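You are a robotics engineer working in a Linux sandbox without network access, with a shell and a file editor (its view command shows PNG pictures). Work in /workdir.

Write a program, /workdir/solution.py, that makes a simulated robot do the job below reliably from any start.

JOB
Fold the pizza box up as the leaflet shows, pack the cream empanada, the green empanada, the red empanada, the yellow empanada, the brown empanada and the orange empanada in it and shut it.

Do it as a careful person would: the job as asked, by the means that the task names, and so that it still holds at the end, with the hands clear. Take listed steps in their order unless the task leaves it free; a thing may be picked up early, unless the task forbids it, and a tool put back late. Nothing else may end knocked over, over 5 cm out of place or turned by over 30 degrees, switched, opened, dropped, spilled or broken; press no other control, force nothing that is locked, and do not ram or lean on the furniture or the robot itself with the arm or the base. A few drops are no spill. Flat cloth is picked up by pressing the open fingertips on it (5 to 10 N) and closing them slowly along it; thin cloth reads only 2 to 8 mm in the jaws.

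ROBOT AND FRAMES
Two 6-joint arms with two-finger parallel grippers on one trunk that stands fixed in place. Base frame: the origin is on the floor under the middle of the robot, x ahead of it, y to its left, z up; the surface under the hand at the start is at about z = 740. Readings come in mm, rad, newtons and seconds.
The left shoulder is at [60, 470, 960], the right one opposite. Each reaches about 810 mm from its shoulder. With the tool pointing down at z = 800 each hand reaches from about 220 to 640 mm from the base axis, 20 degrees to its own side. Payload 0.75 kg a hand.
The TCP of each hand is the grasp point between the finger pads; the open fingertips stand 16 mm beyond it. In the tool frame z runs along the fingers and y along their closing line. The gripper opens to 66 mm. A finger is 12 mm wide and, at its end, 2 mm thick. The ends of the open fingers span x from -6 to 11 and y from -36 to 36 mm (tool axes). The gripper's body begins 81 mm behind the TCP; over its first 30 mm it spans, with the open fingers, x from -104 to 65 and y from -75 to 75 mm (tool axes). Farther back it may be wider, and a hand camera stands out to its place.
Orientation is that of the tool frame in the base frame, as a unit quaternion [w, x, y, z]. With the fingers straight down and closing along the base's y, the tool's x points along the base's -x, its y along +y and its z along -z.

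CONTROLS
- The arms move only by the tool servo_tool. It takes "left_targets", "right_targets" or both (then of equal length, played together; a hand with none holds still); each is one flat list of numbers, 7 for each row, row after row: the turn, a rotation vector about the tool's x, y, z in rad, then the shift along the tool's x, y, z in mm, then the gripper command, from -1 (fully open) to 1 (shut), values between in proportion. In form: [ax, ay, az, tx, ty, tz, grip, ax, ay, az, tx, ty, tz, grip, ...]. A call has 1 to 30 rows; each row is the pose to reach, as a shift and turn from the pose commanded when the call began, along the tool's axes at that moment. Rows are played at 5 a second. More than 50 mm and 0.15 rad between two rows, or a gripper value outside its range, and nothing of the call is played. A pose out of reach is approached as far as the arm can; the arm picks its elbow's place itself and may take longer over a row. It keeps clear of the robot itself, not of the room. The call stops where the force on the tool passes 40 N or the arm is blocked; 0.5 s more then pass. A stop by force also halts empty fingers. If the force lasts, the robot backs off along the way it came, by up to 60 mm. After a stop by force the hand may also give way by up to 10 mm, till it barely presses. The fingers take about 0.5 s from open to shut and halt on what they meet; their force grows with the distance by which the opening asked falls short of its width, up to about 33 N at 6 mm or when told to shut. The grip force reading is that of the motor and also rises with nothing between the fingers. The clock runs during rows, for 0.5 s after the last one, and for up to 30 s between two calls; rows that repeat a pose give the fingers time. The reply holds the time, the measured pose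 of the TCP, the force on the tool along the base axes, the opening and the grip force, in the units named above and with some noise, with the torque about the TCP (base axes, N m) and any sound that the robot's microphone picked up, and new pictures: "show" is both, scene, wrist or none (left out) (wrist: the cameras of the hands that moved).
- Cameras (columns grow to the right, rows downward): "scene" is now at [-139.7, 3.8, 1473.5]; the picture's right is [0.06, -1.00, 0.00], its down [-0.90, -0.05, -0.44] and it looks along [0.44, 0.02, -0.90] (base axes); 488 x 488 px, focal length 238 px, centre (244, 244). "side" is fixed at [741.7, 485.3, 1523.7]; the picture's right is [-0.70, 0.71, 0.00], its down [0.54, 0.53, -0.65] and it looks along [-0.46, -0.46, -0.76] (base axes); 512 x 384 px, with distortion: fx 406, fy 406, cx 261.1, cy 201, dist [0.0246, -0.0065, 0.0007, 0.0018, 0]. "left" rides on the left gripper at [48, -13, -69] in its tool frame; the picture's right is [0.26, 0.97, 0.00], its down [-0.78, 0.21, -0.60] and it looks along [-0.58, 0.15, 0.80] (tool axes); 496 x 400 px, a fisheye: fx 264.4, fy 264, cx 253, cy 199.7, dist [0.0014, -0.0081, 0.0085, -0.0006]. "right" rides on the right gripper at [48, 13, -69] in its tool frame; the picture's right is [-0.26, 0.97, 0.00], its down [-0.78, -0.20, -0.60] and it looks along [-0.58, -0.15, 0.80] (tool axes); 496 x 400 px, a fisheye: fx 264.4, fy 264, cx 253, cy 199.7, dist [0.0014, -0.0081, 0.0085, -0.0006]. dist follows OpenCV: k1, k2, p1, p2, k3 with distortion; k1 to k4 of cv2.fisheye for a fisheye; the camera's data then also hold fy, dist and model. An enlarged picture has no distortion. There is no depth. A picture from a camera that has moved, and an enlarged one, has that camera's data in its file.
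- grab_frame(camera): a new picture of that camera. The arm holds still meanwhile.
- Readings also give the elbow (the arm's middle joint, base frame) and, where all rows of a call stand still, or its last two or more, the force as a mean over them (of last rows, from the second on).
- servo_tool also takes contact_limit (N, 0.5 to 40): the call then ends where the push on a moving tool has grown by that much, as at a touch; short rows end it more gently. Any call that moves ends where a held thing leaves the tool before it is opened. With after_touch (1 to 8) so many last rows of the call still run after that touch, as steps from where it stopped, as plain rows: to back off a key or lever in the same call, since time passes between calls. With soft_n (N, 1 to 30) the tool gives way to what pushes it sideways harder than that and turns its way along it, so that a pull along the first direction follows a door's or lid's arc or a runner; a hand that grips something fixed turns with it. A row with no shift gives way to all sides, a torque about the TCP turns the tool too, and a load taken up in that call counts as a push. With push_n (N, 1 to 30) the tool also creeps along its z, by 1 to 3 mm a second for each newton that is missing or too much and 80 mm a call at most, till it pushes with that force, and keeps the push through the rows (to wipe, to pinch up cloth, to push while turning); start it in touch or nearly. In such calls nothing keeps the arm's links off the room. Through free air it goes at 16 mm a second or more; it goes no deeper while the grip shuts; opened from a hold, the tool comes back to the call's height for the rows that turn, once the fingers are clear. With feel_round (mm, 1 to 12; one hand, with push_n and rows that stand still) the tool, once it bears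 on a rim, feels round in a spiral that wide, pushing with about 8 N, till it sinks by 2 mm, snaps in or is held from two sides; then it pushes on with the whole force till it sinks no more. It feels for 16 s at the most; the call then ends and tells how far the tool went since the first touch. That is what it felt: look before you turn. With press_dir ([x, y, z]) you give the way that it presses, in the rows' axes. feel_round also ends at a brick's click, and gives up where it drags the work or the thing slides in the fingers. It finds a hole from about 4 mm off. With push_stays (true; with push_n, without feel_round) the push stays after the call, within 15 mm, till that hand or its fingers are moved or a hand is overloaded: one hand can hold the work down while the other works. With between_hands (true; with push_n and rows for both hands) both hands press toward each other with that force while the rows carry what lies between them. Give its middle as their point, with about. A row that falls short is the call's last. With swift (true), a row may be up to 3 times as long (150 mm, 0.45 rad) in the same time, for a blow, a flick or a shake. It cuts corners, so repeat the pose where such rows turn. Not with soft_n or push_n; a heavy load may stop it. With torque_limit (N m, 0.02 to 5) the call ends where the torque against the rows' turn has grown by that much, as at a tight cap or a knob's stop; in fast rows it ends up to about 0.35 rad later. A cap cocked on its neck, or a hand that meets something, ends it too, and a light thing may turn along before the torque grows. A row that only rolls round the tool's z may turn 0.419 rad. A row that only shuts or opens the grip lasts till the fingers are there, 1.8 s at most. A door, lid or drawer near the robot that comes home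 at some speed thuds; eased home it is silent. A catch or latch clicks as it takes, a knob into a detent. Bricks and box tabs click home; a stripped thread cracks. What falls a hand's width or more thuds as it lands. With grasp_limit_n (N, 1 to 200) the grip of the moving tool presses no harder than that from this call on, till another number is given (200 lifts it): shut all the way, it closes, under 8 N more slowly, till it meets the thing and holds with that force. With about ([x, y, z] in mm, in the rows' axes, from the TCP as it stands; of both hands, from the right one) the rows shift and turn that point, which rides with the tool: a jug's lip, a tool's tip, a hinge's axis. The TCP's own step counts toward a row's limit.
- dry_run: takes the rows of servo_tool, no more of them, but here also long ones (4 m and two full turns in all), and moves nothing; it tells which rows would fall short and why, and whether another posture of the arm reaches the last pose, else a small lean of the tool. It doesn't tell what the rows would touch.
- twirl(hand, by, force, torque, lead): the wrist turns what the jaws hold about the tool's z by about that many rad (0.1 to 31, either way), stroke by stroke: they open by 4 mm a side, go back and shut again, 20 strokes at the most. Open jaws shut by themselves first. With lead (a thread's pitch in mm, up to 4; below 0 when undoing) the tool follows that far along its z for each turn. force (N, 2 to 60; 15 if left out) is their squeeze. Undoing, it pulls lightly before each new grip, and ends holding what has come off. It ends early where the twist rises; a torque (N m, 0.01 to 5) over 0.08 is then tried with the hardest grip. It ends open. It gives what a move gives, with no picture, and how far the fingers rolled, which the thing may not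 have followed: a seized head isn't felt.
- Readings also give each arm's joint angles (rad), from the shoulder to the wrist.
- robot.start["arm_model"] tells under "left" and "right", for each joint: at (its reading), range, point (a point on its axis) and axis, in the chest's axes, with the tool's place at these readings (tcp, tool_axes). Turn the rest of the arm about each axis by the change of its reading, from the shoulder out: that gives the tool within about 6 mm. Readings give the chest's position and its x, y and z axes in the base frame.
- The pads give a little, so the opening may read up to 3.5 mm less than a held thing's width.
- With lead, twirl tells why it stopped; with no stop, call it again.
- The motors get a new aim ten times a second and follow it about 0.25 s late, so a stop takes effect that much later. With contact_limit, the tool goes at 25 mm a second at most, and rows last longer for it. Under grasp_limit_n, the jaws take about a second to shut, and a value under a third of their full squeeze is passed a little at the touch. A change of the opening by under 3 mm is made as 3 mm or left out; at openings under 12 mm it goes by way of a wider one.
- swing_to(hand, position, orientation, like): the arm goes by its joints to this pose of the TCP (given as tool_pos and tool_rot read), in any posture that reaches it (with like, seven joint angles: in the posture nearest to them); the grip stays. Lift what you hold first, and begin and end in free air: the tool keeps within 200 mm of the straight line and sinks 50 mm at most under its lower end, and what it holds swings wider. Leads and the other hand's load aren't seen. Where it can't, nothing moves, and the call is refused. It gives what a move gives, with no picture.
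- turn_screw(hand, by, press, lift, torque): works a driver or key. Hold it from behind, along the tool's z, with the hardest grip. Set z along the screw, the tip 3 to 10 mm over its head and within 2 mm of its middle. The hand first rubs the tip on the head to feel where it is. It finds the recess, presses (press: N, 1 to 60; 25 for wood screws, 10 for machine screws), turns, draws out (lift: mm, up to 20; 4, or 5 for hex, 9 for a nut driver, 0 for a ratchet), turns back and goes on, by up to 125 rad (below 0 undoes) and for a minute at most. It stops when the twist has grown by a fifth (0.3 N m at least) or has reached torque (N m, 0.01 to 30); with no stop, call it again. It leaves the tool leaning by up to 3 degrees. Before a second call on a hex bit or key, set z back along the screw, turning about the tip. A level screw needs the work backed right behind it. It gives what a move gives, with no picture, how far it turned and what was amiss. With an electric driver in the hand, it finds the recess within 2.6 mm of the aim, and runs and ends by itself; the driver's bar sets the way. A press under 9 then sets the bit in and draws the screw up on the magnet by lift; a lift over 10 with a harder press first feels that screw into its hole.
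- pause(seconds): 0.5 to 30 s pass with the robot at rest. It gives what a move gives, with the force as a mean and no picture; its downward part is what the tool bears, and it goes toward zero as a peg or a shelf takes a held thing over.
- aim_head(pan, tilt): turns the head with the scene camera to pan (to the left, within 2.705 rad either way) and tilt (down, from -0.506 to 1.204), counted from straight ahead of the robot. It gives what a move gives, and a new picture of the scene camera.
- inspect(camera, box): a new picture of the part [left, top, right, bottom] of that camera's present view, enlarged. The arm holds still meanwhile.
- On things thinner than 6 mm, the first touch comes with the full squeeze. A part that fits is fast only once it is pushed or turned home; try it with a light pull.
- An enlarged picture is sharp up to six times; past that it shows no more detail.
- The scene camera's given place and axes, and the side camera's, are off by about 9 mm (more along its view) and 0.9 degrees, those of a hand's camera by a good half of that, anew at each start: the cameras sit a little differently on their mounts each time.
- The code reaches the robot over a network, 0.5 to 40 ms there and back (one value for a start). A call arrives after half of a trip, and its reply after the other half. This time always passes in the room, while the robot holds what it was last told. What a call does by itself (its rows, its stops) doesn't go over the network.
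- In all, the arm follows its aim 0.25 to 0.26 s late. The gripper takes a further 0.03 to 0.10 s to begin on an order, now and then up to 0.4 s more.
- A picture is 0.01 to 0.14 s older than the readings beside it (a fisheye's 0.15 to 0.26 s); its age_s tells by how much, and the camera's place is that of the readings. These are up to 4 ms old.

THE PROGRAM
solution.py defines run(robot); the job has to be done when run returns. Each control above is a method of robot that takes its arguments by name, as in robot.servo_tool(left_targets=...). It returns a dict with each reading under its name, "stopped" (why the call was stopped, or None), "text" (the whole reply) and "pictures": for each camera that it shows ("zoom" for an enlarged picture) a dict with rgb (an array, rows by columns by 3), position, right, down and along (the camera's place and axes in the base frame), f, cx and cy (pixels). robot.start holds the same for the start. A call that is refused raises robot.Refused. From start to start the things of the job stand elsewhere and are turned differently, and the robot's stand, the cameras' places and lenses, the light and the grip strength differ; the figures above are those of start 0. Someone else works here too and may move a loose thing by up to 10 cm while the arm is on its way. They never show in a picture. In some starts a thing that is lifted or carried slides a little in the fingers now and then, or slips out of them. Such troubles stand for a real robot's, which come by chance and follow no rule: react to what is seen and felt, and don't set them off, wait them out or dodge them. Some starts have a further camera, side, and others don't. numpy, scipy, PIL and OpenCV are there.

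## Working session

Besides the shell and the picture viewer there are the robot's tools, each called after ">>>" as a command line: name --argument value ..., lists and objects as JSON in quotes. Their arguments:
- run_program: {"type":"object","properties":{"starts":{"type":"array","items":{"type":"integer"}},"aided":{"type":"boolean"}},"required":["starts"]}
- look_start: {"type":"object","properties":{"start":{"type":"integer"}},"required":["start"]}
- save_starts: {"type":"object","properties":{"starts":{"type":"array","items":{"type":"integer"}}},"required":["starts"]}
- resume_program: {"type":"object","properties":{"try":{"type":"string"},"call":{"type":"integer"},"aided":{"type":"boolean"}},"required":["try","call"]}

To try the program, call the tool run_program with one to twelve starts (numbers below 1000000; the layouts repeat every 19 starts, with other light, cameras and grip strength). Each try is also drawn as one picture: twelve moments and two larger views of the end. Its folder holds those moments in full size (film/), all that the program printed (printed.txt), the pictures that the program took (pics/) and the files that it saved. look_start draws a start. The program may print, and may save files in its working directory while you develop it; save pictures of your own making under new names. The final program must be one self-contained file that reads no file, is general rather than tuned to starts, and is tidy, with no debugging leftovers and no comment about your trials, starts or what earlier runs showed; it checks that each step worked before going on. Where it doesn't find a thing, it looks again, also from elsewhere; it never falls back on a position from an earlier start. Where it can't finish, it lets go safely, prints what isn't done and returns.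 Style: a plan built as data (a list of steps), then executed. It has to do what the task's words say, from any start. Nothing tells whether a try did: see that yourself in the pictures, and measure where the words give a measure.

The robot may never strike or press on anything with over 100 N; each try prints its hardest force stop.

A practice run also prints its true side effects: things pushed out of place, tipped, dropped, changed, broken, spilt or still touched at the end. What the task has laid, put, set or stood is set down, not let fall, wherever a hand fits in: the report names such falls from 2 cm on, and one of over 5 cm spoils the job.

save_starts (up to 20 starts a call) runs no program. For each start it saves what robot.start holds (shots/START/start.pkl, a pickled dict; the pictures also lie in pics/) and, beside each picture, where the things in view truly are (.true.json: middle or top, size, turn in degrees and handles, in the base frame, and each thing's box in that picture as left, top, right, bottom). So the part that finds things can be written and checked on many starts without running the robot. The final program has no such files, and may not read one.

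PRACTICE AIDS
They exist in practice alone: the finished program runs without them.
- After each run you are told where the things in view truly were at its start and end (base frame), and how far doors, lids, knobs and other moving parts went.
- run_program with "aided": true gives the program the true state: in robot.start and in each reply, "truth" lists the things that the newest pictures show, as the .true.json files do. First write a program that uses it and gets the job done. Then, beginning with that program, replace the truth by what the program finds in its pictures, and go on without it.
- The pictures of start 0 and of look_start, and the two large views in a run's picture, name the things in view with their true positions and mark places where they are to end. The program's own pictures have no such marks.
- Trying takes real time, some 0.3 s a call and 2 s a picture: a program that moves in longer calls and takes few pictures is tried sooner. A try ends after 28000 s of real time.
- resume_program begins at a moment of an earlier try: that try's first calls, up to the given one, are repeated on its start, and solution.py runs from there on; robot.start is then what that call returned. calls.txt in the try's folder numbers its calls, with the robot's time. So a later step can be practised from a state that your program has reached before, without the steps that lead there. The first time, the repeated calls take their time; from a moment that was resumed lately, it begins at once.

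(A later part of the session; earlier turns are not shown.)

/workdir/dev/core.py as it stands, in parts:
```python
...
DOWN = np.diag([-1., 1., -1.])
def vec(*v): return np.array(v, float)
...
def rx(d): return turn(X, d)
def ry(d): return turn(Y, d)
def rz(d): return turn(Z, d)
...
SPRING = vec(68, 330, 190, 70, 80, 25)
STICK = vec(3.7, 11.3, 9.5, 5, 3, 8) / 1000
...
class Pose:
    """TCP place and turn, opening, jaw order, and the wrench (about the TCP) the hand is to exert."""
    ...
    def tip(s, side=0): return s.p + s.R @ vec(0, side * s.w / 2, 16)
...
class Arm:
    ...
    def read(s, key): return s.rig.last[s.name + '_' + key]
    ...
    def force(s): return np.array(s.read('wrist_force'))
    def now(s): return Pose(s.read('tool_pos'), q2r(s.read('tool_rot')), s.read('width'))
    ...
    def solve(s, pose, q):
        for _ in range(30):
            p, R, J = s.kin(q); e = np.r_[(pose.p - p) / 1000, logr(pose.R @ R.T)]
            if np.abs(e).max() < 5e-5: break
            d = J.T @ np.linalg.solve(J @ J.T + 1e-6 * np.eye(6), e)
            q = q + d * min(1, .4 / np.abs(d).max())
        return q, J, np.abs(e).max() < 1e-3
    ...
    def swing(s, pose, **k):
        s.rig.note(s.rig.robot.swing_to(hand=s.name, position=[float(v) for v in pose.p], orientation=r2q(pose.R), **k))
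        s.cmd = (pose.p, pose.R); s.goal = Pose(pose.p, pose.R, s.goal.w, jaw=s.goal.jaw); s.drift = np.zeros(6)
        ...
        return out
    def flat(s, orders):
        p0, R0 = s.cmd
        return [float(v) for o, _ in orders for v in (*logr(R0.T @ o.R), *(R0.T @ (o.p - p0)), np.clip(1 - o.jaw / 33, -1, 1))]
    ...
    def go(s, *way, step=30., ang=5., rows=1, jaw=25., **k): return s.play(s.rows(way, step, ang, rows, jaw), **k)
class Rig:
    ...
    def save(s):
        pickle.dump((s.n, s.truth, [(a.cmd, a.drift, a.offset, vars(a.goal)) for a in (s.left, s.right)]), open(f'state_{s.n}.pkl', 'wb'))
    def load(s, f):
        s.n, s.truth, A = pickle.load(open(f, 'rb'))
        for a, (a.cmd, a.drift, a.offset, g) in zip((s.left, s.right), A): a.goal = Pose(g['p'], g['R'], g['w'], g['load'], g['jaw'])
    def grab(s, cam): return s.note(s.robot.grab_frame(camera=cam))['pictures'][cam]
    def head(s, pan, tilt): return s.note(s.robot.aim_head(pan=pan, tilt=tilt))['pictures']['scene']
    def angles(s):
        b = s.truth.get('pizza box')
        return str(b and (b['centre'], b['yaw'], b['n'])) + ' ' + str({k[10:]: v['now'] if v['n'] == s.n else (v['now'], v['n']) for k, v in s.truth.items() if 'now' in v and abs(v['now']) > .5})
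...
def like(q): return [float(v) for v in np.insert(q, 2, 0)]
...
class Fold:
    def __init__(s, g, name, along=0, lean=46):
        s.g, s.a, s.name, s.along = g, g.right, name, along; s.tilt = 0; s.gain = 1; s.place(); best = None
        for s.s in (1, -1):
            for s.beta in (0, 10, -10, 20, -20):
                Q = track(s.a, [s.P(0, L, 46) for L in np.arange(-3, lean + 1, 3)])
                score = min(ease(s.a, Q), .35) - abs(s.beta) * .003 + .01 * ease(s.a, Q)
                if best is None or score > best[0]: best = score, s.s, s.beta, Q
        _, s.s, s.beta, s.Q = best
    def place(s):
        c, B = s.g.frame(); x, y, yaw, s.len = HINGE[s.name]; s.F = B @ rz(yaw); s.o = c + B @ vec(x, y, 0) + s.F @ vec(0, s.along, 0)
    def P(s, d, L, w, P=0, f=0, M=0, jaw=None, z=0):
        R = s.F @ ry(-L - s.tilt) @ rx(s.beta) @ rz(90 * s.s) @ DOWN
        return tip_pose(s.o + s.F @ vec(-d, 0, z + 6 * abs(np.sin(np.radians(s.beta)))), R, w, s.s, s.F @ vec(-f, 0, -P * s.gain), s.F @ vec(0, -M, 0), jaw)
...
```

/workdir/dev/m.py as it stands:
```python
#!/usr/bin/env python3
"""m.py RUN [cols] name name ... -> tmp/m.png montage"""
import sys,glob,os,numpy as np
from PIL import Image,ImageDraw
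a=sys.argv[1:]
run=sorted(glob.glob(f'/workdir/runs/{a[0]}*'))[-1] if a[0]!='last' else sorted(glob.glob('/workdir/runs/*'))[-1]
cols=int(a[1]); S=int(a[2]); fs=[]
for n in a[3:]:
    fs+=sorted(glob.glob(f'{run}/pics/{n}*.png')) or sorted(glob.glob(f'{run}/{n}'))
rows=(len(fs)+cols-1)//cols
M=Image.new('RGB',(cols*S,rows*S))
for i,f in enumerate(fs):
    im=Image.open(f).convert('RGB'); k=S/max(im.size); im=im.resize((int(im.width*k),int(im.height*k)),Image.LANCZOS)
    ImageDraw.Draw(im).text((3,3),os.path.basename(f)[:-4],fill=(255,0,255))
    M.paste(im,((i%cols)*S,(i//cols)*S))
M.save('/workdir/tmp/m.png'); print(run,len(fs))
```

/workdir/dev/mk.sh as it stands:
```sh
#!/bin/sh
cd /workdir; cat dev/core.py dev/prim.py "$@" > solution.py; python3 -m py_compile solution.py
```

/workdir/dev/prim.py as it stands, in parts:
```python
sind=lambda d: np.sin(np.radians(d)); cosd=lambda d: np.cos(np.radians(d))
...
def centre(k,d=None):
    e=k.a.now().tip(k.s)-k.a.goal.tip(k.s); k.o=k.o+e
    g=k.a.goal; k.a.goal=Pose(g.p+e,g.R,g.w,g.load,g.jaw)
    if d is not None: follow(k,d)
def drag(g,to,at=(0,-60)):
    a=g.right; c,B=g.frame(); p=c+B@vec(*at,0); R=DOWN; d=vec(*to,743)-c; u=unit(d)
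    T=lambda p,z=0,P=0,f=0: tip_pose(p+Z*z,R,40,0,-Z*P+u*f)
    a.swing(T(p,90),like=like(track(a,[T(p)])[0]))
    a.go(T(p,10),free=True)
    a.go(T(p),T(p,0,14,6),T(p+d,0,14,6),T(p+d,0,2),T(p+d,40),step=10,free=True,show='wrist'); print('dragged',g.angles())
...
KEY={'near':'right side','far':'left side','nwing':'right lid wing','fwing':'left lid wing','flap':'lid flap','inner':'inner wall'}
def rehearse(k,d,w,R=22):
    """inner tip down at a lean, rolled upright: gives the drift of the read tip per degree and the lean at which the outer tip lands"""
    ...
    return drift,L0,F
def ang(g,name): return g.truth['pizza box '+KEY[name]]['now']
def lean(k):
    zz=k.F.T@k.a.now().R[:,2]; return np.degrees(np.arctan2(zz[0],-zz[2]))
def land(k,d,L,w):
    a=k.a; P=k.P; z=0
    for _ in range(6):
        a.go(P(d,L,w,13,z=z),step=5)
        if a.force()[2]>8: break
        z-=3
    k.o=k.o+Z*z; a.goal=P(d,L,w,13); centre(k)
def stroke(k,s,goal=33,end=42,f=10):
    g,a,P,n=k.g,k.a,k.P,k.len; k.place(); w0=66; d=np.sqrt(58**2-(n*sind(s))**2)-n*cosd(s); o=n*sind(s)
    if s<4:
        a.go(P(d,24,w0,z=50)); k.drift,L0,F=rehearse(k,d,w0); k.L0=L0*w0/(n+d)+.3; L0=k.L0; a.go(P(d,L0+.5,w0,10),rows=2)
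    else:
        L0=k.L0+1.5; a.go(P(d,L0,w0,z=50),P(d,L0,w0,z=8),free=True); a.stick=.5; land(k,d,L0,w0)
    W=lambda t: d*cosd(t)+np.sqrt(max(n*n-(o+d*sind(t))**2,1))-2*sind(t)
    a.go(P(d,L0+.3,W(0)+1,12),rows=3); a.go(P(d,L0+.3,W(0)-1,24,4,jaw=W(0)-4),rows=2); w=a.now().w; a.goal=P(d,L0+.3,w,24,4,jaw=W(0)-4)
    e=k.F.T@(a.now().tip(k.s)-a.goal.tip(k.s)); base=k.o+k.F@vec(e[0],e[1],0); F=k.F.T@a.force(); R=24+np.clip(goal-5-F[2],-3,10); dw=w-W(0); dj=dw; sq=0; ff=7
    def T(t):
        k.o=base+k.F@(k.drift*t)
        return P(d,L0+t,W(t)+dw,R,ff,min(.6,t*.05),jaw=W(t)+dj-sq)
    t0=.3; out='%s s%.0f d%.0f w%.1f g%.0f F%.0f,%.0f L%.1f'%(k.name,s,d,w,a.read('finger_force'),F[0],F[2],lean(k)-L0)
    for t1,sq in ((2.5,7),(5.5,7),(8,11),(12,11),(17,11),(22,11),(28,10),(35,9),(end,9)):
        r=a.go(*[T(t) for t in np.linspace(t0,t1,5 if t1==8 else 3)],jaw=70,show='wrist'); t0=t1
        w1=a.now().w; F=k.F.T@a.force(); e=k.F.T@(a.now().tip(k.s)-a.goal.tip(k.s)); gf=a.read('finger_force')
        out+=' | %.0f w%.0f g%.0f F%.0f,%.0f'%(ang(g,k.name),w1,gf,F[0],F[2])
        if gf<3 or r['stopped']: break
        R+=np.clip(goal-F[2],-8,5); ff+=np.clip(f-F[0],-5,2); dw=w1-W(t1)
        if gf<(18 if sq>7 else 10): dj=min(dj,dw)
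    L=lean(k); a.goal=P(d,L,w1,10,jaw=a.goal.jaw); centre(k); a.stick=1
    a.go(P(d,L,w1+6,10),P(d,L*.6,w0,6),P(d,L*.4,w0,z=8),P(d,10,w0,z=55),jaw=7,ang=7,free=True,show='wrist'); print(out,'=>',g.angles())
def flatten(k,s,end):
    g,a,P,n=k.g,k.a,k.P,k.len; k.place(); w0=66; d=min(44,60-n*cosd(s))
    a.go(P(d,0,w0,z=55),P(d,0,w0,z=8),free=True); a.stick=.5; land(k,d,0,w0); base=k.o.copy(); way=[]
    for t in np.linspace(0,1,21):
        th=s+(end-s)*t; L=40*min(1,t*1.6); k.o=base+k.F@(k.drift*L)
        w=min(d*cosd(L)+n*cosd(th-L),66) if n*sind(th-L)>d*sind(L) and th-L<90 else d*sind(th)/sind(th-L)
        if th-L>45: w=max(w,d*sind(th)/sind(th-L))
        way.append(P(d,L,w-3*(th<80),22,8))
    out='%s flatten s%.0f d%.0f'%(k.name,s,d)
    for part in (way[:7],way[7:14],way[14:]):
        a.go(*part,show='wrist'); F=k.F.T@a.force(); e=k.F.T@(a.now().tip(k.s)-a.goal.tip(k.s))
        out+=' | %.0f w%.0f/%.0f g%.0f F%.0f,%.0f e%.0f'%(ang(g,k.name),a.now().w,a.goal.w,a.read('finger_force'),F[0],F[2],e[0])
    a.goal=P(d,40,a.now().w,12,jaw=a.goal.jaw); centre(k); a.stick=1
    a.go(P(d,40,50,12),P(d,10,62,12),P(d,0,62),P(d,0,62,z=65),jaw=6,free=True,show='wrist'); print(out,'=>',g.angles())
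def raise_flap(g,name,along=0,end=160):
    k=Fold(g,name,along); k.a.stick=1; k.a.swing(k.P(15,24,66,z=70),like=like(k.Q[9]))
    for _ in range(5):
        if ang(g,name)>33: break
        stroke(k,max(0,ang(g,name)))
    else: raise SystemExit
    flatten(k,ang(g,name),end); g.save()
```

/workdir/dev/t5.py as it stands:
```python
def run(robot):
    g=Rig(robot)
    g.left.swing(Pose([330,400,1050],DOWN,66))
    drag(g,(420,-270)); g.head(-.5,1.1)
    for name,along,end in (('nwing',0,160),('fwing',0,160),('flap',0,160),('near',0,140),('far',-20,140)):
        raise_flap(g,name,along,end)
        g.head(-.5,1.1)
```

```bash
cd /workdir; python3 - <<'E'
s=open('dev/core.py').read()
s=s.replace("for s.beta in (0, 10, -10, 20, -20):","for s.beta in (9, -9, 20, -20):")
s=s.replace("R = s.F @ ry(-L - s.tilt) @ rx(s.beta) @ rz(90 * s.s) @ DOWN","R = s.F @ ry(-L - s.tilt) @ rz(-9 * np.sign(s.beta)) @ rx(s.beta) @ rz(90 * s.s) @ DOWN")
open('dev/core.py','w').write(s)
s=open('dev/prim.py').read()
s=s.replace("k.L0=L0*w0/(n+d)+.3; L0=k.L0; a.go(P(d,L0+.5,w0,10),rows=2)","k.L0=L0*w0/(n+d); L0=k.L0; a.go(P(d,L0+.5,w0,10),rows=2); print('   s',k.s,'beta',k.beta,'L0 %.1f'%L0,np.round(k.drift*10,1))")
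s=s.replace("R=24+np.clip(goal-5-F[2],-3,10)","R=24+np.clip(goal-F[2],0,12)")
s=s.replace("(2.5,7),(5.5,7),(8,11)","(3,7),(6.5,7),(9,11)").replace("5 if t1==8","5 if t1==9")
open('dev/prim.py','w').write(s)
E
dev/mk.sh dev/t5.py
```

```text
(no output)
```

>>> run_program --starts '[4]' --aided true

```text
start 4: the program ran to its end; ended at 98 s after 74 calls; force stops 5, the hardest at 44 N; side effects: none; picture: runs/063_start4/film.png
truly, at the start (base frame, mm): pizza box middle [359.0, -200.0, 741.0], turned 179.0 degrees; empanada middle [427.0, 194.0, 754.0], turned -91.0 degrees; pizza box inside top [359.0, -201.0, 743.0], turned 179.0 degrees; empanada middle [436.0, 292.0, 754.0], turned -101.0 degrees; empanada middle [505.0, 187.0, 754.0], turned -98.0 degrees; empanada middle [514.0, 285.0, 754.0], turned -88.0 degrees; empanada middle [582.0, 179.0, 754.0], turned -90.0 degrees; empanada middle [592.0, 278.0, 754.0], turned -99.0 degrees; baking sheet middle [508.0, 236.0, 744.0], turned -95.0 degrees; pizza box front wall middle [360.0, -69.0, 741.0], turned to -0.0 degrees (shut 90.0, open 0.0); pizza box wall top middle [360.0, -42.0, 741.0], turned to 0.0 degrees (shut 90.0, open 0.0); pizza box inner wall middle [360.0, -15.0, 741.0], turned to 0.0 degrees (shut 90.0, open 0.0); pizza box right front ear middle [234.0, -66.0, 741.0], turned to -0.0 degrees (shut 90.0, open 0.0); pizza box left front ear middle [485.0, -69.0, 741.0], turned to -0.0 degrees (shut 90.0, open 0.0); pizza box right side middle [233.0, -199.0, 741.0], turned to 0.0 degrees (shut 90.0, open 0.0); pizza box left side middle [484.0, -201.0, 741.0], turned to 0.0 degrees (shut 90.0, open 0.0)
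truly, at the end (base frame, mm): pizza box middle [431.0, -245.0, 742.0], turned -173.0 degrees; empanada middle [427.0, 194.0, 754.0], turned -91.0 degrees; pizza box inside top [431.0, -247.0, 743.0], turned -173.0 degrees; empanada middle [436.0, 292.0, 754.0], turned -101.0 degrees; empanada middle [505.0, 187.0, 754.0], turned -98.0 degrees; empanada middle [514.0, 285.0, 754.0], turned -88.0 degrees; empanada middle [582.0, 179.0, 754.0], turned -90.0 degrees; empanada middle [592.0, 278.0, 754.0], turned -99.0 degrees; pizza box right lid wing middle [350.0, -517.0, 749.0], turned to 22.4 degrees (shut 90.0, open 0.0); pizza box lid middle [463.0, -499.0, 741.0], turned to 0.0 degrees (shut 90.0, open 0.0); pizza box right back ear middle [323.0, -390.0, 742.0], turned to 0.1 degrees (shut 90.0, open 0.0); pizza box lid flap middle [479.0, -619.0, 742.0], turned to 0.1 degrees (shut 90.0, open 0.0); pizza box back wall middle [447.0, -375.0, 742.0], turned to -0.0 degrees (shut 90.0, open 0.0); pizza box left lid wing middle [579.0, -488.0, 742.0], turned to 0.0 degrees (shut 90.0, open 0.0); pizza box right side middle [306.0, -261.0, 742.0], turned to 0.1 degrees (shut 90.0, open 0.0); pizza box left back ear middle [572.0, -358.0, 742.0], turned to 0.1 degrees (shut 90.0, open 0.0)
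truly, parts that move: pizza box front wall turns from 90 (shut) to 0 (open) degrees: -0 at the start, -0 to -0 on the way, 0 at the end; pizza box wall top turns from 90 (shut) to 0 (open) degrees: 0 at the start, 0 to 0 on the way, 0 at the end; pizza box inner wall turns from 90 (shut) to 0 (open) degrees: 0 at the start, 0 to 0 on the way, 0 at the end; pizza box right front ear turns from 90 (shut) to 0 (open) degrees: -0 at the start, -0 to -0 on the way, -0 at the end; pizza box left front ear turns from 90 (shut) to 0 (open) degrees: -0 at the start, -0 to -0 on the way, -0 at the end; pizza box right side turns from 90 (shut) to 0 (open) degrees: 0 at the start, 0 to 0.1 on the way, 0.1 at the end; pizza box left side turns from 90 (shut) to 0 (open) degrees: 0 at the start, 0 to 0 on the way, 0 at the end; pizza box back wall turns from 90 (shut) to 0 (open) degrees: -0 at the start, -0.1 to -0 on the way, -0 at the end
dragged [416.0, -255.0, 742.0] 2.0 
   s 1 beta -9 L0 -1.2 [-0.   3.9  0.7]
  [22] stopped in row 3 (right hand): the force on the tool passed its limit at 40 N (the readings are from after the stop); the commanded pose is now the measured one
nwing s0 d18 w59.9 g13 F9,25 L2.0 | 4 w58 g12 F7,24 | 9 w58 g12 F12,31 | 13 w58 g23 F10,32 | 17 w57 g22 F9,34 | 4 w64 g0 F2,10 => [417.0, -255.0, 742.0] 2.0 rlw=4
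  [35] stopped in row 3 (right hand): the force on the tool passed its limit at 43 N (the readings are from after the stop); the commanded pose is now the measured one
nwing s4 d18 w55.4 g6 F8,18 L2.2 | 8 w55 g14 F10,28 | 13 w54 g14 F9,30 | 16 w54 g23 F11,32 | 20 w54 g23 F11,34 | 27 w53 g20 F12,34 | 32 w48 g17 F10,34 | 10 w46 g0 F-0,3 => [420.0, -253.0, 742.0] 3.0 rlw=10
  [47] stopped in row 2 (right hand): the force on the tool passed its limit at 43 N (the readings are from after the stop); the commanded pose is now the measured one
nwing s10 d18 w55.0 g3 F7,18 L2.0 | 13 w53 g12 F9,29 | 18 w53 g11 F13,33 | 22 w51 g19 F9,33 | 25 w50 g18 F11,34 | 32 w50 g16 F12,35 | 12 w48 g0 F2,9 => [424.0, -250.0, 742.0] 5.0 rlw=12
  [62] stopped in row 3 (right hand): the force on the tool passed its limit at 40 N (the readings are from after the stop); the commanded pose is now the measured one
nwing s12 d18 w57.5 g10 F8,21 L2.2 | 15 w56 g13 F8,27 | 20 w55 g13 F12,33 | 24 w55 g23 F11,33 | 28 w53 g18 F9,32 | 34 w49 g20 F15,37 | 41 w48 g16 F12,36 | 45 w42 g13 F12,34 | 48 w36 g12 F14,35 | 22 w40 g0 F-4,-2 => [427.0, -248.0, 742.0] 6.0 rlw=22
  [73] stopped in row 2 (right hand): the force on the tool passed its limit at 44 N (the readings are from after the stop); the commanded pose is now the measured one
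nwing s22 d19 w55.8 g10 F8,19 L2.0 | 24 w51 g6 F5,21 | 30 w50 g13 F13,30 | 34 w48 g19 F11,33 | 38 w47 g18 F9,35 | 28 w42 g0 F4,8 => [431.0, -245.0, 742.0] 7.0 rlw=22
```

```bash
cd /workdir; python3 - <<'E'
s=open('dev/prim.py').read()
s=s.replace("zz=k.F.T@k.a.now().R[:,2]; return np.degrees(np.arctan2(zz[0],-zz[2]))","y=-k.s*k.F.T@k.a.now().R[:,1]; return np.degrees(np.arctan2(y[2],y[0]))")
s=s.replace("def stroke(k,s,goal=33,end=42,f=10):\n","def stroke(k,s,f=10):\n    plan=((3,7,30),(6.5,7,30),(9,11,30),(13,11,30),(18,11,28),(24,9,26),(30,8,26),(36,7,26)) if s<8 else ((4,6,26),(10,8,26),(17,8,26),(24,7,25),(30,6,25),(36,6,25)); goal=plan[0][2]\n")
s=s.replace("for t1,sq in ((3,7),(6.5,7),(9,11),(12,11),(17,11),(22,11),(28,10),(35,9),(end,9)):","for t1,sq,goal in plan:")
s=s.replace("if gf<(18 if sq>7 else 10): dj=min(dj,dw)","if gf<(18 if sq>9 else 8): dj=min(dj,dw)\n        if w1<w+W(t1)-W(0)-10: break")
open('dev/prim.py','w').write(s)
E
grep -n "for t1" dev/prim.py; dev/mk.sh dev/t5.py
```

```text
60:    for t1,sq,goal in plan:
```

>>> run_program --starts '[4]' --aided true

```text
start 4: the program ran to its end; ended at 89 s after 68 calls; force stops 0; side effects: none; picture: runs/064_start4/film.png
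truly, at the start (base frame, mm): pizza box middle [359.0, -200.0, 741.0], turned 179.0 degrees; empanada middle [427.0, 194.0, 754.0], turned -91.0 degrees; pizza box inside top [359.0, -201.0, 743.0], turned 179.0 degrees; empanada middle [436.0, 292.0, 754.0], turned -101.0 degrees; empanada middle [505.0, 187.0, 754.0], turned -98.0 degrees; empanada middle [514.0, 285.0, 754.0], turned -88.0 degrees; empanada middle [582.0, 179.0, 754.0], turned -90.0 degrees; empanada middle [592.0, 278.0, 754.0], turned -99.0 degrees; baking sheet middle [508.0, 236.0, 744.0], turned -95.0 degrees; pizza box front wall middle [360.0, -69.0, 741.0], turned to -0.0 degrees (shut 90.0, open 0.0); pizza box wall top middle [360.0, -42.0, 741.0], turned to 0.0 degrees (shut 90.0, open 0.0); pizza box inner wall middle [360.0, -15.0, 741.0], turned to 0.0 degrees (shut 90.0, open 0.0); pizza box right front ear middle [234.0, -66.0, 741.0], turned to -0.0 degrees (shut 90.0, open 0.0); pizza box left front ear middle [485.0, -69.0, 741.0], turned to -0.0 degrees (shut 90.0, open 0.0); pizza box right side middle [233.0, -199.0, 741.0], turned to 0.0 degrees (shut 90.0, open 0.0); pizza box left side middle [484.0, -201.0, 741.0], turned to 0.0 degrees (shut 90.0, open 0.0)
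truly, at the end (base frame, mm): pizza box middle [426.0, -250.0, 742.0], turned -174.0 degrees; empanada middle [427.0, 194.0, 754.0], turned -91.0 degrees; pizza box inside top [426.0, -252.0, 743.0], turned -174.0 degrees; empanada middle [436.0, 292.0, 754.0], turned -101.0 degrees; empanada middle [505.0, 187.0, 754.0], turned -98.0 degrees; empanada middle [514.0, 285.0, 754.0], turned -88.0 degrees; empanada middle [582.0, 179.0, 754.0], turned -90.0 degrees; empanada middle [592.0, 278.0, 754.0], turned -99.0 degrees; pizza box right lid wing middle [341.0, -520.0, 751.0], turned to 28.5 degrees (shut 90.0, open 0.0); pizza box lid middle [454.0, -505.0, 741.0], turned to 0.0 degrees (shut 90.0, open 0.0); pizza box lid flap middle [467.0, -625.0, 742.0], turned to 0.1 degrees (shut 90.0, open 0.0); pizza box right back ear middle [315.0, -393.0, 742.0], turned to 0.0 degrees (shut 90.0, open 0.0); pizza box back wall middle [440.0, -380.0, 742.0], turned to -0.0 degrees (shut 90.0, open 0.0); pizza box left lid wing middle [569.0, -496.0, 742.0], turned to 0.0 degrees (shut 90.0, open 0.0); pizza box right side middle [301.0, -264.0, 742.0], turned to 0.0 degrees (shut 90.0, open 0.0); pizza box left back ear middle [565.0, -366.0, 742.0], turned to 0.0 degrees (shut 90.0, open 0.0)
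truly, parts that move: pizza box front wall turns from 90 (shut) to 0 (open) degrees: -0 at the start, -0 to -0 on the way, -0 at the end; pizza box wall top turns from 90 (shut) to 0 (open) degrees: 0 at the start, 0 to 0 on the way, 0 at the end; pizza box inner wall turns from 90 (shut) to 0 (open) degrees: 0 at the start, 0 to 0 on the way, 0 at the end; pizza box right front ear turns from 90 (shut) to 0 (open) degrees: -0 at the start, -0 to -0 on the way, -0 at the end; pizza box left front ear turns from 90 (shut) to 0 (open) degrees: -0 at the start, -0 to -0 on the way, -0 at the end; pizza box right side turns from 90 (shut) to 0 (open) degrees: 0 at the start, 0 to 0 on the way, 0 at the end; pizza box left side turns from 90 (shut) to 0 (open) degrees: 0 at the start, 0 to 0 on the way, 0 at the end; pizza box back wall turns from 90 (shut) to 0 (open) degrees: -0 at the start, -0.1 to -0 on the way, -0 at the end
dragged [418.0, -254.0, 742.0] 1.0 
   s 1 beta -9 L0 -1.2 [0.1 3.9 0.8]
nwing s0 d18 w60.6 g22 F13,28 L0.4 | 4 w60 g14 F9,23 | 9 w59 g13 F9,24 | 12 w59 g23 F11,30 | 18 w58 g22 F9,31 | 26 w58 g20 F13,35 | 33 w55 g14 F8,30 | 12 w45 g0 F9,22 => [419.0, -254.0, 742.0] 1.0 rlw=12
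nwing s12 d18 w54.1 g2 F5,17 L0.7 | 16 w53 g12 F6,21 | 24 w49 g11 F10,23 | 33 w48 g9 F15,35 | 42 w46 g10 F10,27 | 50 w46 g8 F10,27 | 43 w36 g2 F11,24 => [421.0, -253.0, 742.0] 3.0 rlw=20
nwing s20 d19 w55.6 g7 F6,17 L0.7 | 25 w55 g12 F6,20 | 34 w50 g11 F10,26 | 44 w49 g12 F15,32 | 53 w46 g9 F10,29 | 62 w44 g4 F10,27 | 56 w35 g5 F11,23 => [425.0, -250.0, 742.0] 5.0 rlw=28
nwing s28 d20 w53.3 g5 F8,14 L1.1 | 33 w50 g8 F4,20 | 41 w45 g11 F10,27 | 48 w39 g2 F14,31 => [425.0, -251.0, 742.0] 5.0 rlw=28
nwing s28 d20 w53.0 g6 F7,27 L0.4 | 35 w52 g14 F11,25 | 44 w47 g11 F8,25 | 52 w41 g2 F12,27 => [426.0, -250.0, 742.0] 6.0 rlw=28
```

```bash
cd /workdir; python3 - <<'E'
s=open('dev/prim.py').read()
i=s.index('def stroke('); j=s.index('def flatten(')
s=s[:i]+'''def stroke(k,s,f=10):
    plan=((3,7,30),(6.5,7,31),(9,11,31),(13,11,31),(18,11,30),(24,9,30),(30,7,30),(36,6,30)) if s<8 else ((4,6,31),(10,7,31),(17,7,30),(24,6,30),(30,5,30),(36,5,30),(42,5,30))
    g,a,P,n=k.g,k.a,k.P,k.len; k.place(); w0=66; d=np.sqrt(58**2-(n*sind(s))**2)-n*cosd(s); o=n*sind(s)
    if s<4:
        a.go(P(d,24,w0,z=50)); k.drift,L0,F=rehearse(k,d,w0); k.L0=L0*w0/(n+d); L0=k.L0; a.go(P(d,L0+.5,w0,10),rows=2); print('   s',k.s,'beta',k.beta,'L0 %.1f'%L0,np.round(k.drift*10,1))
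    else:
        L0=k.L0+1; a.go(P(d,L0,w0,z=50),P(d,L0,w0,z=8),free=True); a.stick=.5; land(k,d,L0,w0)
    W=lambda t: d*cosd(t)+np.sqrt(max(n*n-(o+d*sind(t))**2,1))-2*sind(t)
    R=26
    for _ in range(4):
        a.go(P(d,L0+.3,W(0)+4,R,3),rows=2); F=k.F.T@a.force()
        if F[2]>28.5: break
        R+=min(31-F[2],9)
    a.go(P(d,L0+.3,W(0)-1,R,4,jaw=W(0)-3),rows=3); w=a.now().w; a.goal=P(d,L0+.3,w,R,4,jaw=W(0)-3)
    e=k.F.T@(a.now().tip(k.s)-a.goal.tip(k.s)); base=k.o+k.F@vec(e[0],e[1],0); F=k.F.T@a.force(); dw=w-W(0); dj=dw; sq=0; ff=7
    def T(t):
        k.o=base+k.F@(k.drift*t)
        return P(d,L0+t,W(t)+dw,R,ff,min(.6,t*.05),jaw=W(t)+dj-sq)
    t0=.3; out='%s s%.0f d%.0f R%.0f w%.1f g%.0f F%.0f,%.0f L%.1f'%(k.name,s,d,R,w,a.read('finger_force'),F[0],F[2],lean(k)-L0)
    for t1,sq,goal in plan:
        r=a.go(*[T(t) for t in np.linspace(t0,t1,5 if t1==9 else 3)],jaw=70,show='wrist'); t0=t1
        w1=a.now().w; F=k.F.T@a.force(); e=k.F.T@(a.now().tip(k.s)-a.goal.tip(k.s)); gf=a.read('finger_force')
        out+=' | %.0f w%.0f g%.0f F%.0f,%.0f'%(ang(g,k.name),w1-W(t1)-w+W(0),gf,F[0],F[2])
        if (gf<3 and t1<20) or r['stopped']: break
        R+=np.clip(goal-F[2],-8,4); ff+=np.clip(f-F[0],-5,2); dw=w1-W(t1)
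        if gf<(18 if sq>9 else 6 if t1<20 else 0): dj=min(dj,dw)
        if w1<w+W(t1)-W(0)-9: break
    L=lean(k); a.goal=P(d,L,w1,10,jaw=a.goal.jaw); centre(k); a.stick=1
    a.go(P(d,L,w1+6,10),P(d,L*.6,w0,6),P(d,L*.4,w0,z=8),P(d,10,w0,z=55),jaw=7,ang=7,free=True,show='wrist'); print(out,'=>',g.angles())
'''+s[j:]
s=s.replace("if ang(g,name)>33: break","if ang(g,name)>31: break").replace("else: raise SystemExit\n    flatten","flatten")
open('dev/prim.py','w').write(s)
E
dev/mk.sh dev/t5.py
```

```text
(no output)
```

>>> run_program --starts '[4]' --aided true

```text
start 4: the program ran to its end; ended at 441 s after 324 calls; force stops 8, the hardest at 45 N; side effects: none; picture: runs/065_start4/film.png
truly, at the start (base frame, mm): pizza box middle [359.0, -200.0, 741.0], turned 179.0 degrees; empanada middle [427.0, 194.0, 754.0], turned -91.0 degrees; pizza box inside top [359.0, -201.0, 743.0], turned 179.0 degrees; empanada middle [436.0, 292.0, 754.0], turned -101.0 degrees; empanada middle [505.0, 187.0, 754.0], turned -98.0 degrees; empanada middle [514.0, 285.0, 754.0], turned -88.0 degrees; empanada middle [582.0, 179.0, 754.0], turned -90.0 degrees; empanada middle [592.0, 278.0, 754.0], turned -99.0 degrees; baking sheet middle [508.0, 236.0, 744.0], turned -95.0 degrees; pizza box front wall middle [360.0, -69.0, 741.0], turned to -0.0 degrees (shut 90.0, open 0.0); pizza box wall top middle [360.0, -42.0, 741.0], turned to 0.0 degrees (shut 90.0, open 0.0); pizza box inner wall middle [360.0, -15.0, 741.0], turned to 0.0 degrees (shut 90.0, open 0.0); pizza box right front ear middle [234.0, -66.0, 741.0], turned to -0.0 degrees (shut 90.0, open 0.0); pizza box left front ear middle [485.0, -69.0, 741.0], turned to -0.0 degrees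 (shut 90.0, open 0.0); pizza box right side middle [233.0, -199.0, 741.0], turned to 0.0 degrees (shut 90.0, open 0.0); pizza box left side middle [484.0, -201.0, 741.0], turned to 0.0 degrees (shut 90.0, open 0.0)
truly, at the end (base frame, mm): pizza box middle [403.0, -203.0, 742.0], turned 180.0 degrees; empanada middle [427.0, 194.0, 754.0], turned -91.0 degrees; pizza box inside top [403.0, -204.0, 743.0], turned 180.0 degrees; empanada middle [436.0, 292.0, 754.0], turned -101.0 degrees; empanada middle [505.0, 187.0, 754.0], turned -98.0 degrees; empanada middle [514.0, 285.0, 754.0], turned -88.0 degrees; empanada middle [582.0, 179.0, 754.0], turned -90.0 degrees; empanada middle [592.0, 278.0, 754.0], turned -99.0 degrees; pizza box left side middle [522.0, -203.0, 757.0], turned to 41.1 degrees (shut 90.0, open 0.0); pizza box left back ear middle [522.0, -334.0, 757.0], turned to 0.0 degrees (shut 90.0, open 0.0); pizza box left front ear middle [523.0, -71.0, 757.0], turned to 0.1 degrees (shut 90.0, open 0.0); pizza box back wall middle [402.0, -334.0, 741.0], turned to -0.0 degrees (shut 90.0, open 0.0); pizza box leaflet middle [738.0, -288.0, 873.0], turned -85.0 degrees; pizza box front wall middle [403.0, -72.0, 742.0], turned to 0.5 degrees (shut 90.0, open 0.0); pizza box wall top middle [403.0, -45.0, 742.0], turned to -0.0 degrees (shut 90.0, open 0.0); pizza box left lid wing middle [503.0, -463.0, 760.0], turned to 77.3 degrees (shut 90.0, open 0.0)
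truly, parts that move: pizza box front wall turns from 90 (shut) to 0 (open) degrees: -0 at the start, -0 to 0.7 on the way, 0.5 at the end; pizza box wall top turns from 90 (shut) to 0 (open) degrees: 0 at the start, 0 to 0 on the way, -0 at the end; pizza box inner wall turns from 90 (shut) to 0 (open) degrees: 0 at the start, 0 to 0 on the way, -0 at the end; pizza box right front ear turns from 90 (shut) to 0 (open) degrees: -0 at the start, -0 to -0 on the way, -0 at the end; pizza box left front ear turns from 90 (shut) to 0 (open) degrees: -0 at the start, -0 to 0.1 on the way, 0.1 at the end; pizza box right side turns from 90 (shut) to 0 (open) degrees: 0 at the start, 0 to 130 on the way, 64.6 at the end; pizza box left side turns from 90 (shut) to 0 (open) degrees: 0 at the start, 0 to 72.4 on the way, 41.1 at the end; pizza box back wall turns from 90 (shut) to 0 (open) degrees: -0 at the start, -0.1 to 0.3 on the way, -0 at the end
(the readings are from after the stop); the commanded pose is now the measured one
near s0 d10 R26 w58.8 g9 F10,29 L0.4 | 4 w-0 g23 F10,29 | 8 w-0 g24 F10,29 | 11 w-0 g22 F10,31 | 16 w-0 g22 F8,29 | 22 w-0 g20 F11,31 | 29 w-2 g16 F11,31 | 36 w-2 g10 F11,32 | 41 w-2 g8 F8,32 => [426.0, -215.0, 741.0] 6.0 rs=15 llw=78' rlw=30' lf=78'
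near s15 d10 R40 w53.6 g0 F2,24 L0.5 | 20 w-2 g9 F2,21 | 27 w-2 g9 F8,31 | 35 w-2 g10 F13,34 | 43 w-1 g8 F11,33 | 50 w-1 g7 F11,32 | 56 w-2 g9 F12,32 | 60 w-2 g10 F10,30 => [429.0, -217.0, 742.0] 5.0 rs=28 llw=78' rlw=30 lf=78'
near s28 d11 R43 w50.8 g0 F3,31 L0.3 | 32 w-2 g10 F2,25 | 39 w-2 g12 F7,32 | 48 w-5 g6 F13,34 | 55 w-5 g13 F13,36 | 61 w-5 g10 F12,34 | 66 w-5 g12 F11,32 | 73 w-4 g18 F9,31 => [429.0, -219.0, 742.0] 6.0 rs=36 llw=78' rlw=30 lf=78'
near flatten s36 d21 | 63 w49/49 g0 F8,18 e-4 | 100 w35/38 g0 F8,21 e-4 | 130 w13/14 g2 F9,22 e-3 => [436.0, -227.0, 742.0] 7.0 rs=65 llw=78' rlw=30 lf=78'
   s -1 beta 20 L0 -2.0 [-0.6  3.9  1.3]
far s0 d10 R35 w57.7 g7 F10,30 L0.5 | 3 w-0 g23 F12,33 | 8 w-1 g14 F9,29 | 11 w-2 g20 F13,30 | 16 w-2 g20 F12,29 | 22 w-2 g17 F11,29 | 5 w-15 g0 F5,30 => [433.0, -224.0, 742.0] 7.0 rs=65 ls=5 llw=78 rlw=30' lf=78'
  [276] stopped in row 3 (right hand): the force on the tool passed its limit at 42 N (the readings are from after the stop); the commanded pose is now the measured one
far s5 d10 R45 w56.6 g3 F7,37 L0.3 | 7 w3 g0 F-5,1 => [432.0, -220.0, 742.0] 6.0 rs=65' ls=7 llw=78 rlw=30' lf=78'
far s7 d10 R40 w60.2 g14 F9,32 L0.1 | 10 w0 g24 F12,34 | 15 w-1 g14 F11,28 | 18 w-4 g17 F14,28 | 22 w-8 g15 F14,26 | 27 w-12 g16 F12,29 => [427.0, -220.0, 742.0] 6.0 rs=65' ls=8 llw=77 rlw=30' lf=78'
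  [300] stopped in row 1 (right hand): the force on the tool passed its limit at 41 N (the readings are from after the stop); the commanded pose is now the measured one
far s8 d10 R44 w56.8 g6 F10,37 L0.6 | 10 w-0 g16 F10,39 | 10 w0 g0 F-3,0 => [427.0, -221.0, 742.0] 7.0 rs=65' ls=9 llw=77 rlw=30' lf=78'
  [315] stopped in row 3 (right hand): the held thing left the tool; the commanded pose is now the measured one
far s9 d10 R41 w60.8 g14 F12,33 L0.8 | 12 w0 g14 F13,35 | 21 w-2 g13 F12,27 | 30 w-2 g11 F12,30 | 39 w-2 g9 F11,29 | 46 w-2 g6 F6,29 | 52 w-2 g7 F7,31 | 26 w-6 g0 F1,-1 => [420.0, -222.0, 742.0] 6.0 rs=65' ls=26 llw=77 rlw=30' lf=78'
far flatten s26 d17 | 53 w51/49 g5 F9,16 e-4 | 68 w41/37 g14 F9,23 e1 | 72 w37/11 g24 F4,34 e1 => [403.0, -203.0, 742.0] 0.0 rs=65' ls=41 llw=77 rlw=30' lf=78'
```

```bash
cd /workdir; head -24 runs/065_start4/printed.txt | cut -c1-330 | sed 's/(the readings are from after the stop); the commanded pose is now the measured one//'; python3 dev/m.py 065 2 640 'film/*11*' 'film/*end*' ; ls runs/065_start4/film
```

```text
dragged [418.0, -254.0, 741.0] 1.0 
   s 1 beta -9 L0 -1.2 [0.1 3.9 0.8]
nwing s0 d18 R26 w62.0 g18 F10,27 L0.6 | 4 w-0 g17 F7,21 | 9 w-0 g16 F10,24 | 12 w-2 g20 F10,28 | 19 w-2 g19 F10,31 | 26 w-2 g17 F12,36 | 34 w-5 g14 F11,33 | 15 w-12 g0 F5,26 => [416.0, -255.0, 742.0] 0.0 rlw=15
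  [35] stopped in row 3 (right hand): the force on the tool passed its limit at 40 N 
nwing s15 d18 R49 w54.3 g1 F1,27 L0.1 | 20 w-0 g14 F3,25 | 16 w6 g0 F5,11 => [418.0, -255.0, 742.0] 1.0 rlw=15
nwing s15 d18 R33 w55.6 g6 F8,32 L0.6 | 20 w0 g14 F12,32 | 29 w-1 g13 F10,31 | 38 w-3 g10 F12,33 | 48 w-3 g6 F11,32 | 56 w-2 g6 F9,30 | 63 w-2 g7 F11,29 | 69 w-2 g12 F12,32 => [419.0, -256.0, 742.0] 1.0 rlw=33
  [55] stopped in row 4 (right hand): the force on the tool passed its limit at 40 N 
nwing flatten s33 d26 | 46 w52/47 g11 F14,27 e-3 | 61 w34/30 g14 F13,31 e-2 | 65 w30/30 g13 F0,9 e0 => [431.0, -253.0, 742.0] 5.0 rlw=30
   s -1 beta 9 L0 -3.1 [0.3 4.  0. ]
fwing s0 d18 R39 w58.5 g8 F9,37 L0.8 | 3 w-0 g23 F11,36 | 9 w-0 g22 F9,30 | 12 w-0 g22 F9,32 | 19 w-0 g20 F10,31 | 3 w-10 g0 F4,33 => [431.0, -253.0, 742.0] 5.0 llw=3 rlw=30
   s -1 beta 9 L0 -3.0 [0.1 4.  0.1]
fwing s3 d18 R35 w60.3 g12 F10,30 L0.5 | 8 w-0 g23 F12,31 | 13 w-0 g22 F9,29 | 17 w-0 g22 F11,29 | 23 w-0 g21 F10,32 | 28 w-5 g14 F10,28 | 34 w-9 g13 F15,28 | 42 w-8 g10 F15,24 | 49 w-7 g7 F12,26 => [429.0, -249.0, 742.0] 4.0 llw=20 rlw=30
fwing s20 d19 R43 w59.8 g14 F9,32 L0.8 | 25 w0 g14 F11,34 | 36 w-2 g11 F13,29 | 46 w-5 g5 F12,26 | 55 w-6 g11 F16,25 | 64 w-6 g6 F13,25 | 72 w-6 g6 F14,25 | 79 w-6 g11 F11,29 => [428.0, -243.0, 742.0] 4.0 llw=37 rlw=30
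fwing flatten s37 d28 | 78 w46/47 g0 F10,17 e-3 | 116 w28/31 g0 F9,21 e-0 | 152 w11/11 g2 F7,24 e0 => [425.0, -234.0, 742.0] 3.0 llw=78 rlw=30
   s 1 beta -9 L0 -0.1 [0.4 3.5 2.3]
flap s0 d18 R38 w58.9 g9 F8,31 L0.9 | 3 w-1 g14 F9,32 | 8 w-1 g15 F10,31 | 12 w-1 g23 F9,30 | 17 w-1 g22 F10,31 | 24 w-2 g16 F12,25 | 31 w-5 g16 F10,34 | 39 w-4 g9 F11,32 | 47 w-4 g10 F8,32 => [427.0, -233.0, 742.0] 4.0 llw=78 rlw=30 lf=19
  [150] stopped in row 3 (right hand): the force on the tool passed its limit at 42 N 
flap s19 d19 R47 w56.0 g7 F7,34 L0.4 | 21 w0 g1 F-1,1 => [426.0, -233.0, 742.0] 4.0 llw=78 rlw=30 lf=21
  [158] stopped in row 3 (right hand): the force on the tool passed its limit at 41 N 
flap s21 d19 R44 w55.4 g7 F5,32 L0.1 | 21 w1 g0 F0,2 => [427.0, -232.0, 742.0] 4.0 llw=78 rlw=30 lf=21
  [167] stopped in row 3 (right hand): the force on the tool passed its limit at 43 N 
flap s21 d19 R47 w56.4 g7 F8,38 L0.6 | 21 w9 g0 F-2,-0 => [426.0, -231.0, 742.0] 4.0 llw=78 rlw=30 lf=21
flap s21 d19 R48 w57.1 g10 F7,32 L0.7 | 26 w0 g13 F9,31 | 35 w-1 g14 F9,34 | 44 w-4 g7 F11,27 | 53 w-3 g6 F11,34 | 62 w-3 g5 F8,32 | 71 w-3 g5 F9,32 | 81 w-3 g7 F9,33 => [427.0, -230.0, 742.0] 4.0 llw=78 rlw=30 lf=38
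flap flatten s38 d28 | 67 w47/47 g0 F7,19 e-5 | 106 w32/31 g0 F5,22 e-9 | 143 w14/11 g0 F6,23 e-8 => [426.0, -216.0, 742.0] 5.0 llw=78 rlw=30 lf=78
/workdir/runs/065_start4 1
00_0s.png
01_21s.png
02_43s.png
03_79s.png
04_98s.png
05_124s.png
06_157s.png
07_191s.png
08_239s.png
09_323s.png
10_394s.png
11_441s.png
```

View /workdir/runs/065_start4/film.png

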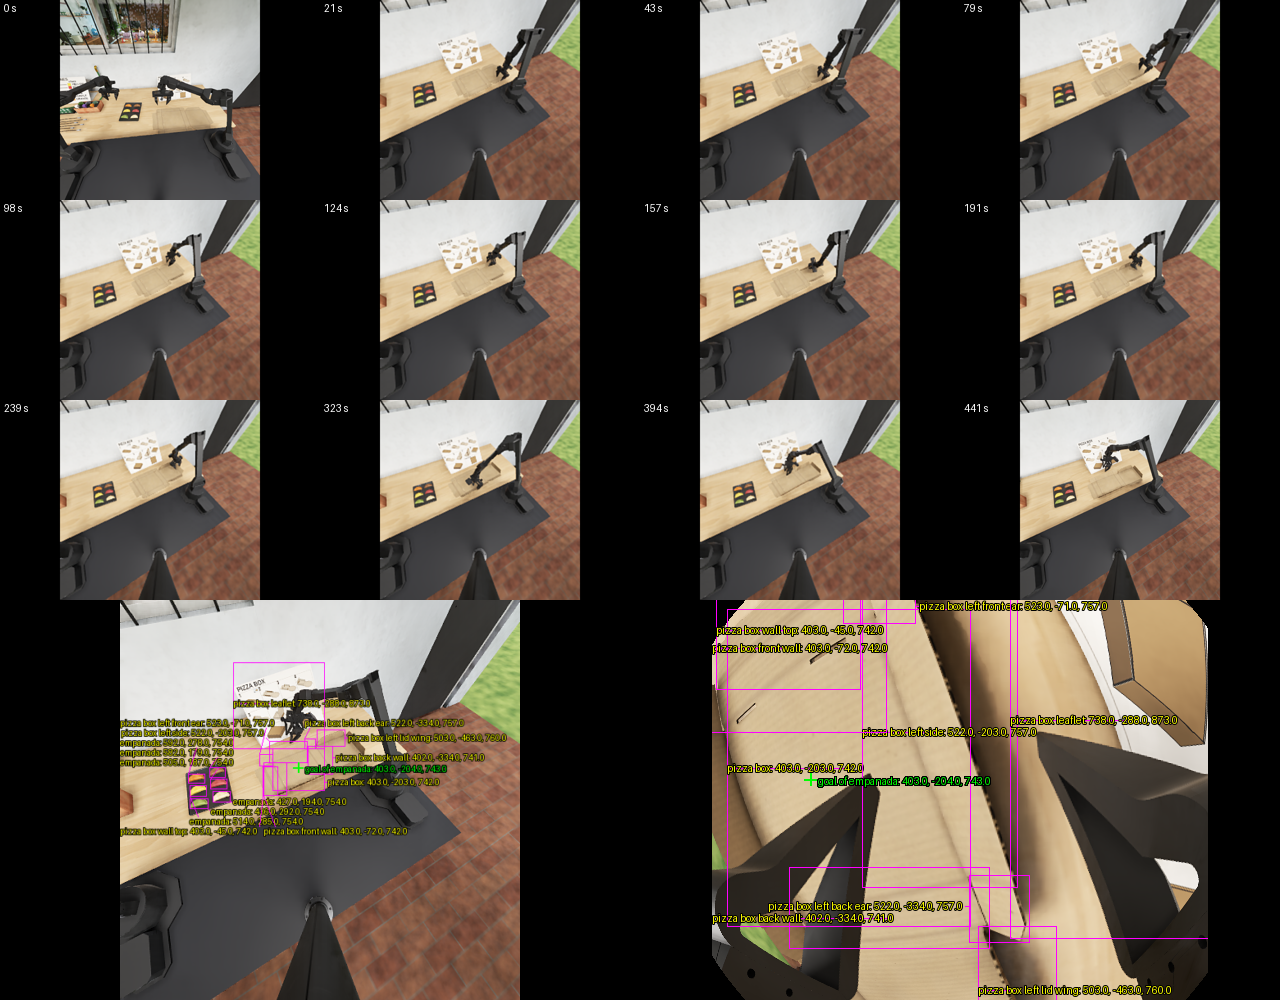

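```bash
cd /workdir; ls runs/065_start4/*.pkl; tail -2 runs/065_start4/calls.txt; python3 - <<'E'
s=open('dev/core.py').read()
s=s.replace("    def flat(s, orders):",'''    def rub(s, *poses):
        """the force that the joints' friction adds to the reading: now, or after these poses"""
        q, J, _ = s.solve(s.goal, s.q()); drift = s.drift
        for pose in poses:
            q1, J, _ = s.solve(pose, q); drift = np.clip(drift + (q1 - q) / .002, -1, 1); q = q1
        return -np.linalg.solve(J.T, SPRING * STICK * s.stick * drift)[:3]
    def flat(s, orders):''')
open('dev/core.py','w').write(s)
s=open('dev/prim.py').read()
i=s.index('def stroke('); j=s.index('def flatten(')
s=s[:i]+'''def stroke(k,s,f=10):
    plan=((3,7,30),(6.5,7,31),(9,11,31),(13,11,31),(18,11,30),(24,9,30),(30,7,30),(36,6,30),(42,5,30)) if s<8 else ((4,6,30),(10,7,30),(17,7,30),(24,6,30),(30,5,30),(36,5,30),(42,5,30))
    g,a,P,n=k.g,k.a,k.P,k.len; k.place(); w0=66; d=np.sqrt(58**2-(n*sind(s))**2)-n*cosd(s); o=n*sind(s)
    if s<4 or not hasattr(k,'L0'):
        a.go(P(d,24,w0,z=50)); k.drift,L0,F=rehearse(k,d,w0); k.L0=L0*w0/(n+d); L0=k.L0; a.go(P(d,L0+.5,w0,10),rows=2); print('   s',k.s,'beta',k.beta,'L0 %.1f'%L0,np.round(k.drift*10,1))
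    else:
        L0=k.L0+1; a.go(P(d,L0,w0,z=50),P(d,L0,w0,z=8),free=True); a.stick=.5; land(k,d,L0,w0)
    W=lambda t: d*cosd(t)+np.sqrt(max(n*n-(o+d*sind(t))**2,1))-2*sind(t)
    R=24
    a.go(P(d,L0+.3,W(0)+4,R,3),rows=2)
    a.go(P(d,L0+.3,W(0)-1,R,4,jaw=W(0)-3),rows=3); w=a.now().w; a.goal=P(d,L0+.3,w,R,4,jaw=W(0)-3)
    e=k.F.T@(a.now().tip(k.s)-a.goal.tip(k.s)); base=k.o+k.F@vec(e[0],e[1],0); F=k.F.T@a.force(); dw=w-W(0); dj=dw; sq=0; ff=4
    def T(t):
        k.o=base+k.F@(k.drift*t)
        return P(d,L0+t,W(t)+dw,R,ff,min(.6,t*.05),jaw=W(t)+dj-sq)
    t0=.3; out='%s s%.0f d%.0f w%.1f g%.0f F%.0f,%.0f b%.0f,%.0f>%.0f,%.0f'%(k.name,s,d,w,a.read('finger_force'),F[0],F[2],*(k.F.T@a.rub())[::2],*(k.F.T@a.rub(T(5)))[::2])
    for t1,sq,goal in plan:
        F=k.F.T@(a.force()-a.rub()+a.rub(T(t0),T(t1)))
        R+=np.clip(goal-F[2],-8,8 if t0<5 else 3); ff+=np.clip(f-F[0],-5,4 if t0<5 else 2)
        r=a.go(*[T(t) for t in np.linspace(t0+.3,t1,5 if t1==9 else 3)],jaw=70,show='wrist'); t0=t1
        w1=a.now().w; F=k.F.T@a.force(); gf=a.read('finger_force')
        out+=' | %.0f w%.0f g%.0f F%.0f,%.0f'%(ang(g,k.name),w1-W(t1)-w+W(0),gf,F[0],F[2])
        if (gf<3 and t1<20) or r['stopped']: break
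        dw=w1-W(t1)
        if gf<(18 if sq>9 else 6 if t1<20 else 0): dj=min(dj,dw)
        if w1<w+W(t1)-W(0)-9: break
    L=lean(k); a.goal=P(d,L,w1,10,jaw=a.goal.jaw); centre(k); a.stick=1
    a.go(P(d,L,w1+6,10),P(d,L*.6,w0,6),P(d,L*.4,w0,z=8),P(d,10,w0,z=55),jaw=7,ang=7,free=True,show='wrist'); print(out,'=>',g.angles())
'''+s[j:s.index('def raise_flap')]+'''def raise_flap(g,name,along=0,end=160,want=75):
    k=Fold(g,name,along); k.a.stick=1; k.a.swing(k.P(15,24,66,z=90),like=like(k.Q[9])); k.drift=vec(0,.38,.05); g.grab('right')
    for _ in range(7):
        s=ang(g,name)
        if s>want: break
        if s<35: stroke(k,max(0,s))
        else: flatten(k,s,end)
    g.save()
'''
s=s.replace("def ang(g,name): return g.truth['pizza box '+KEY[name]]['now']","def ang(g,name): return g.truth['pizza box '+KEY[name]]['now']+(g.truth['pizza box wall top']['now'] if name=='inner' else 0)")
open('dev/prim.py','w').write(s)
open('dev/t5.py','w').write('''def run(robot):
    g=Rig(robot); g.load('/workdir/runs/065_start4/state_324.pkl'); g.head(-.5,1.1)
    raise_flap(g,'far',-20,142,70)
    g.right.go(Pose(g.right.goal.p+Z*40,g.right.goal.R,66),free=True)
    drag(g,(435,-255),at=(0,-40))
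    for name,along,end,want in (('nwing',0,155,70),('near',0,142,70),('inner',0,175,80)):
        g.head(-.5,1.1)
        raise_flap(g,name,along,end,want)
''')
E
dev/mk.sh dev/t5.py
```

```text
runs/065_start4/state_118.pkl
runs/065_start4/state_189.pkl
runs/065_start4/state_245.pkl
runs/065_start4/state_323.pkl
runs/065_start4/state_56.pkl
323 439.5 s servo_tool
324 440.5 s aim_head
```

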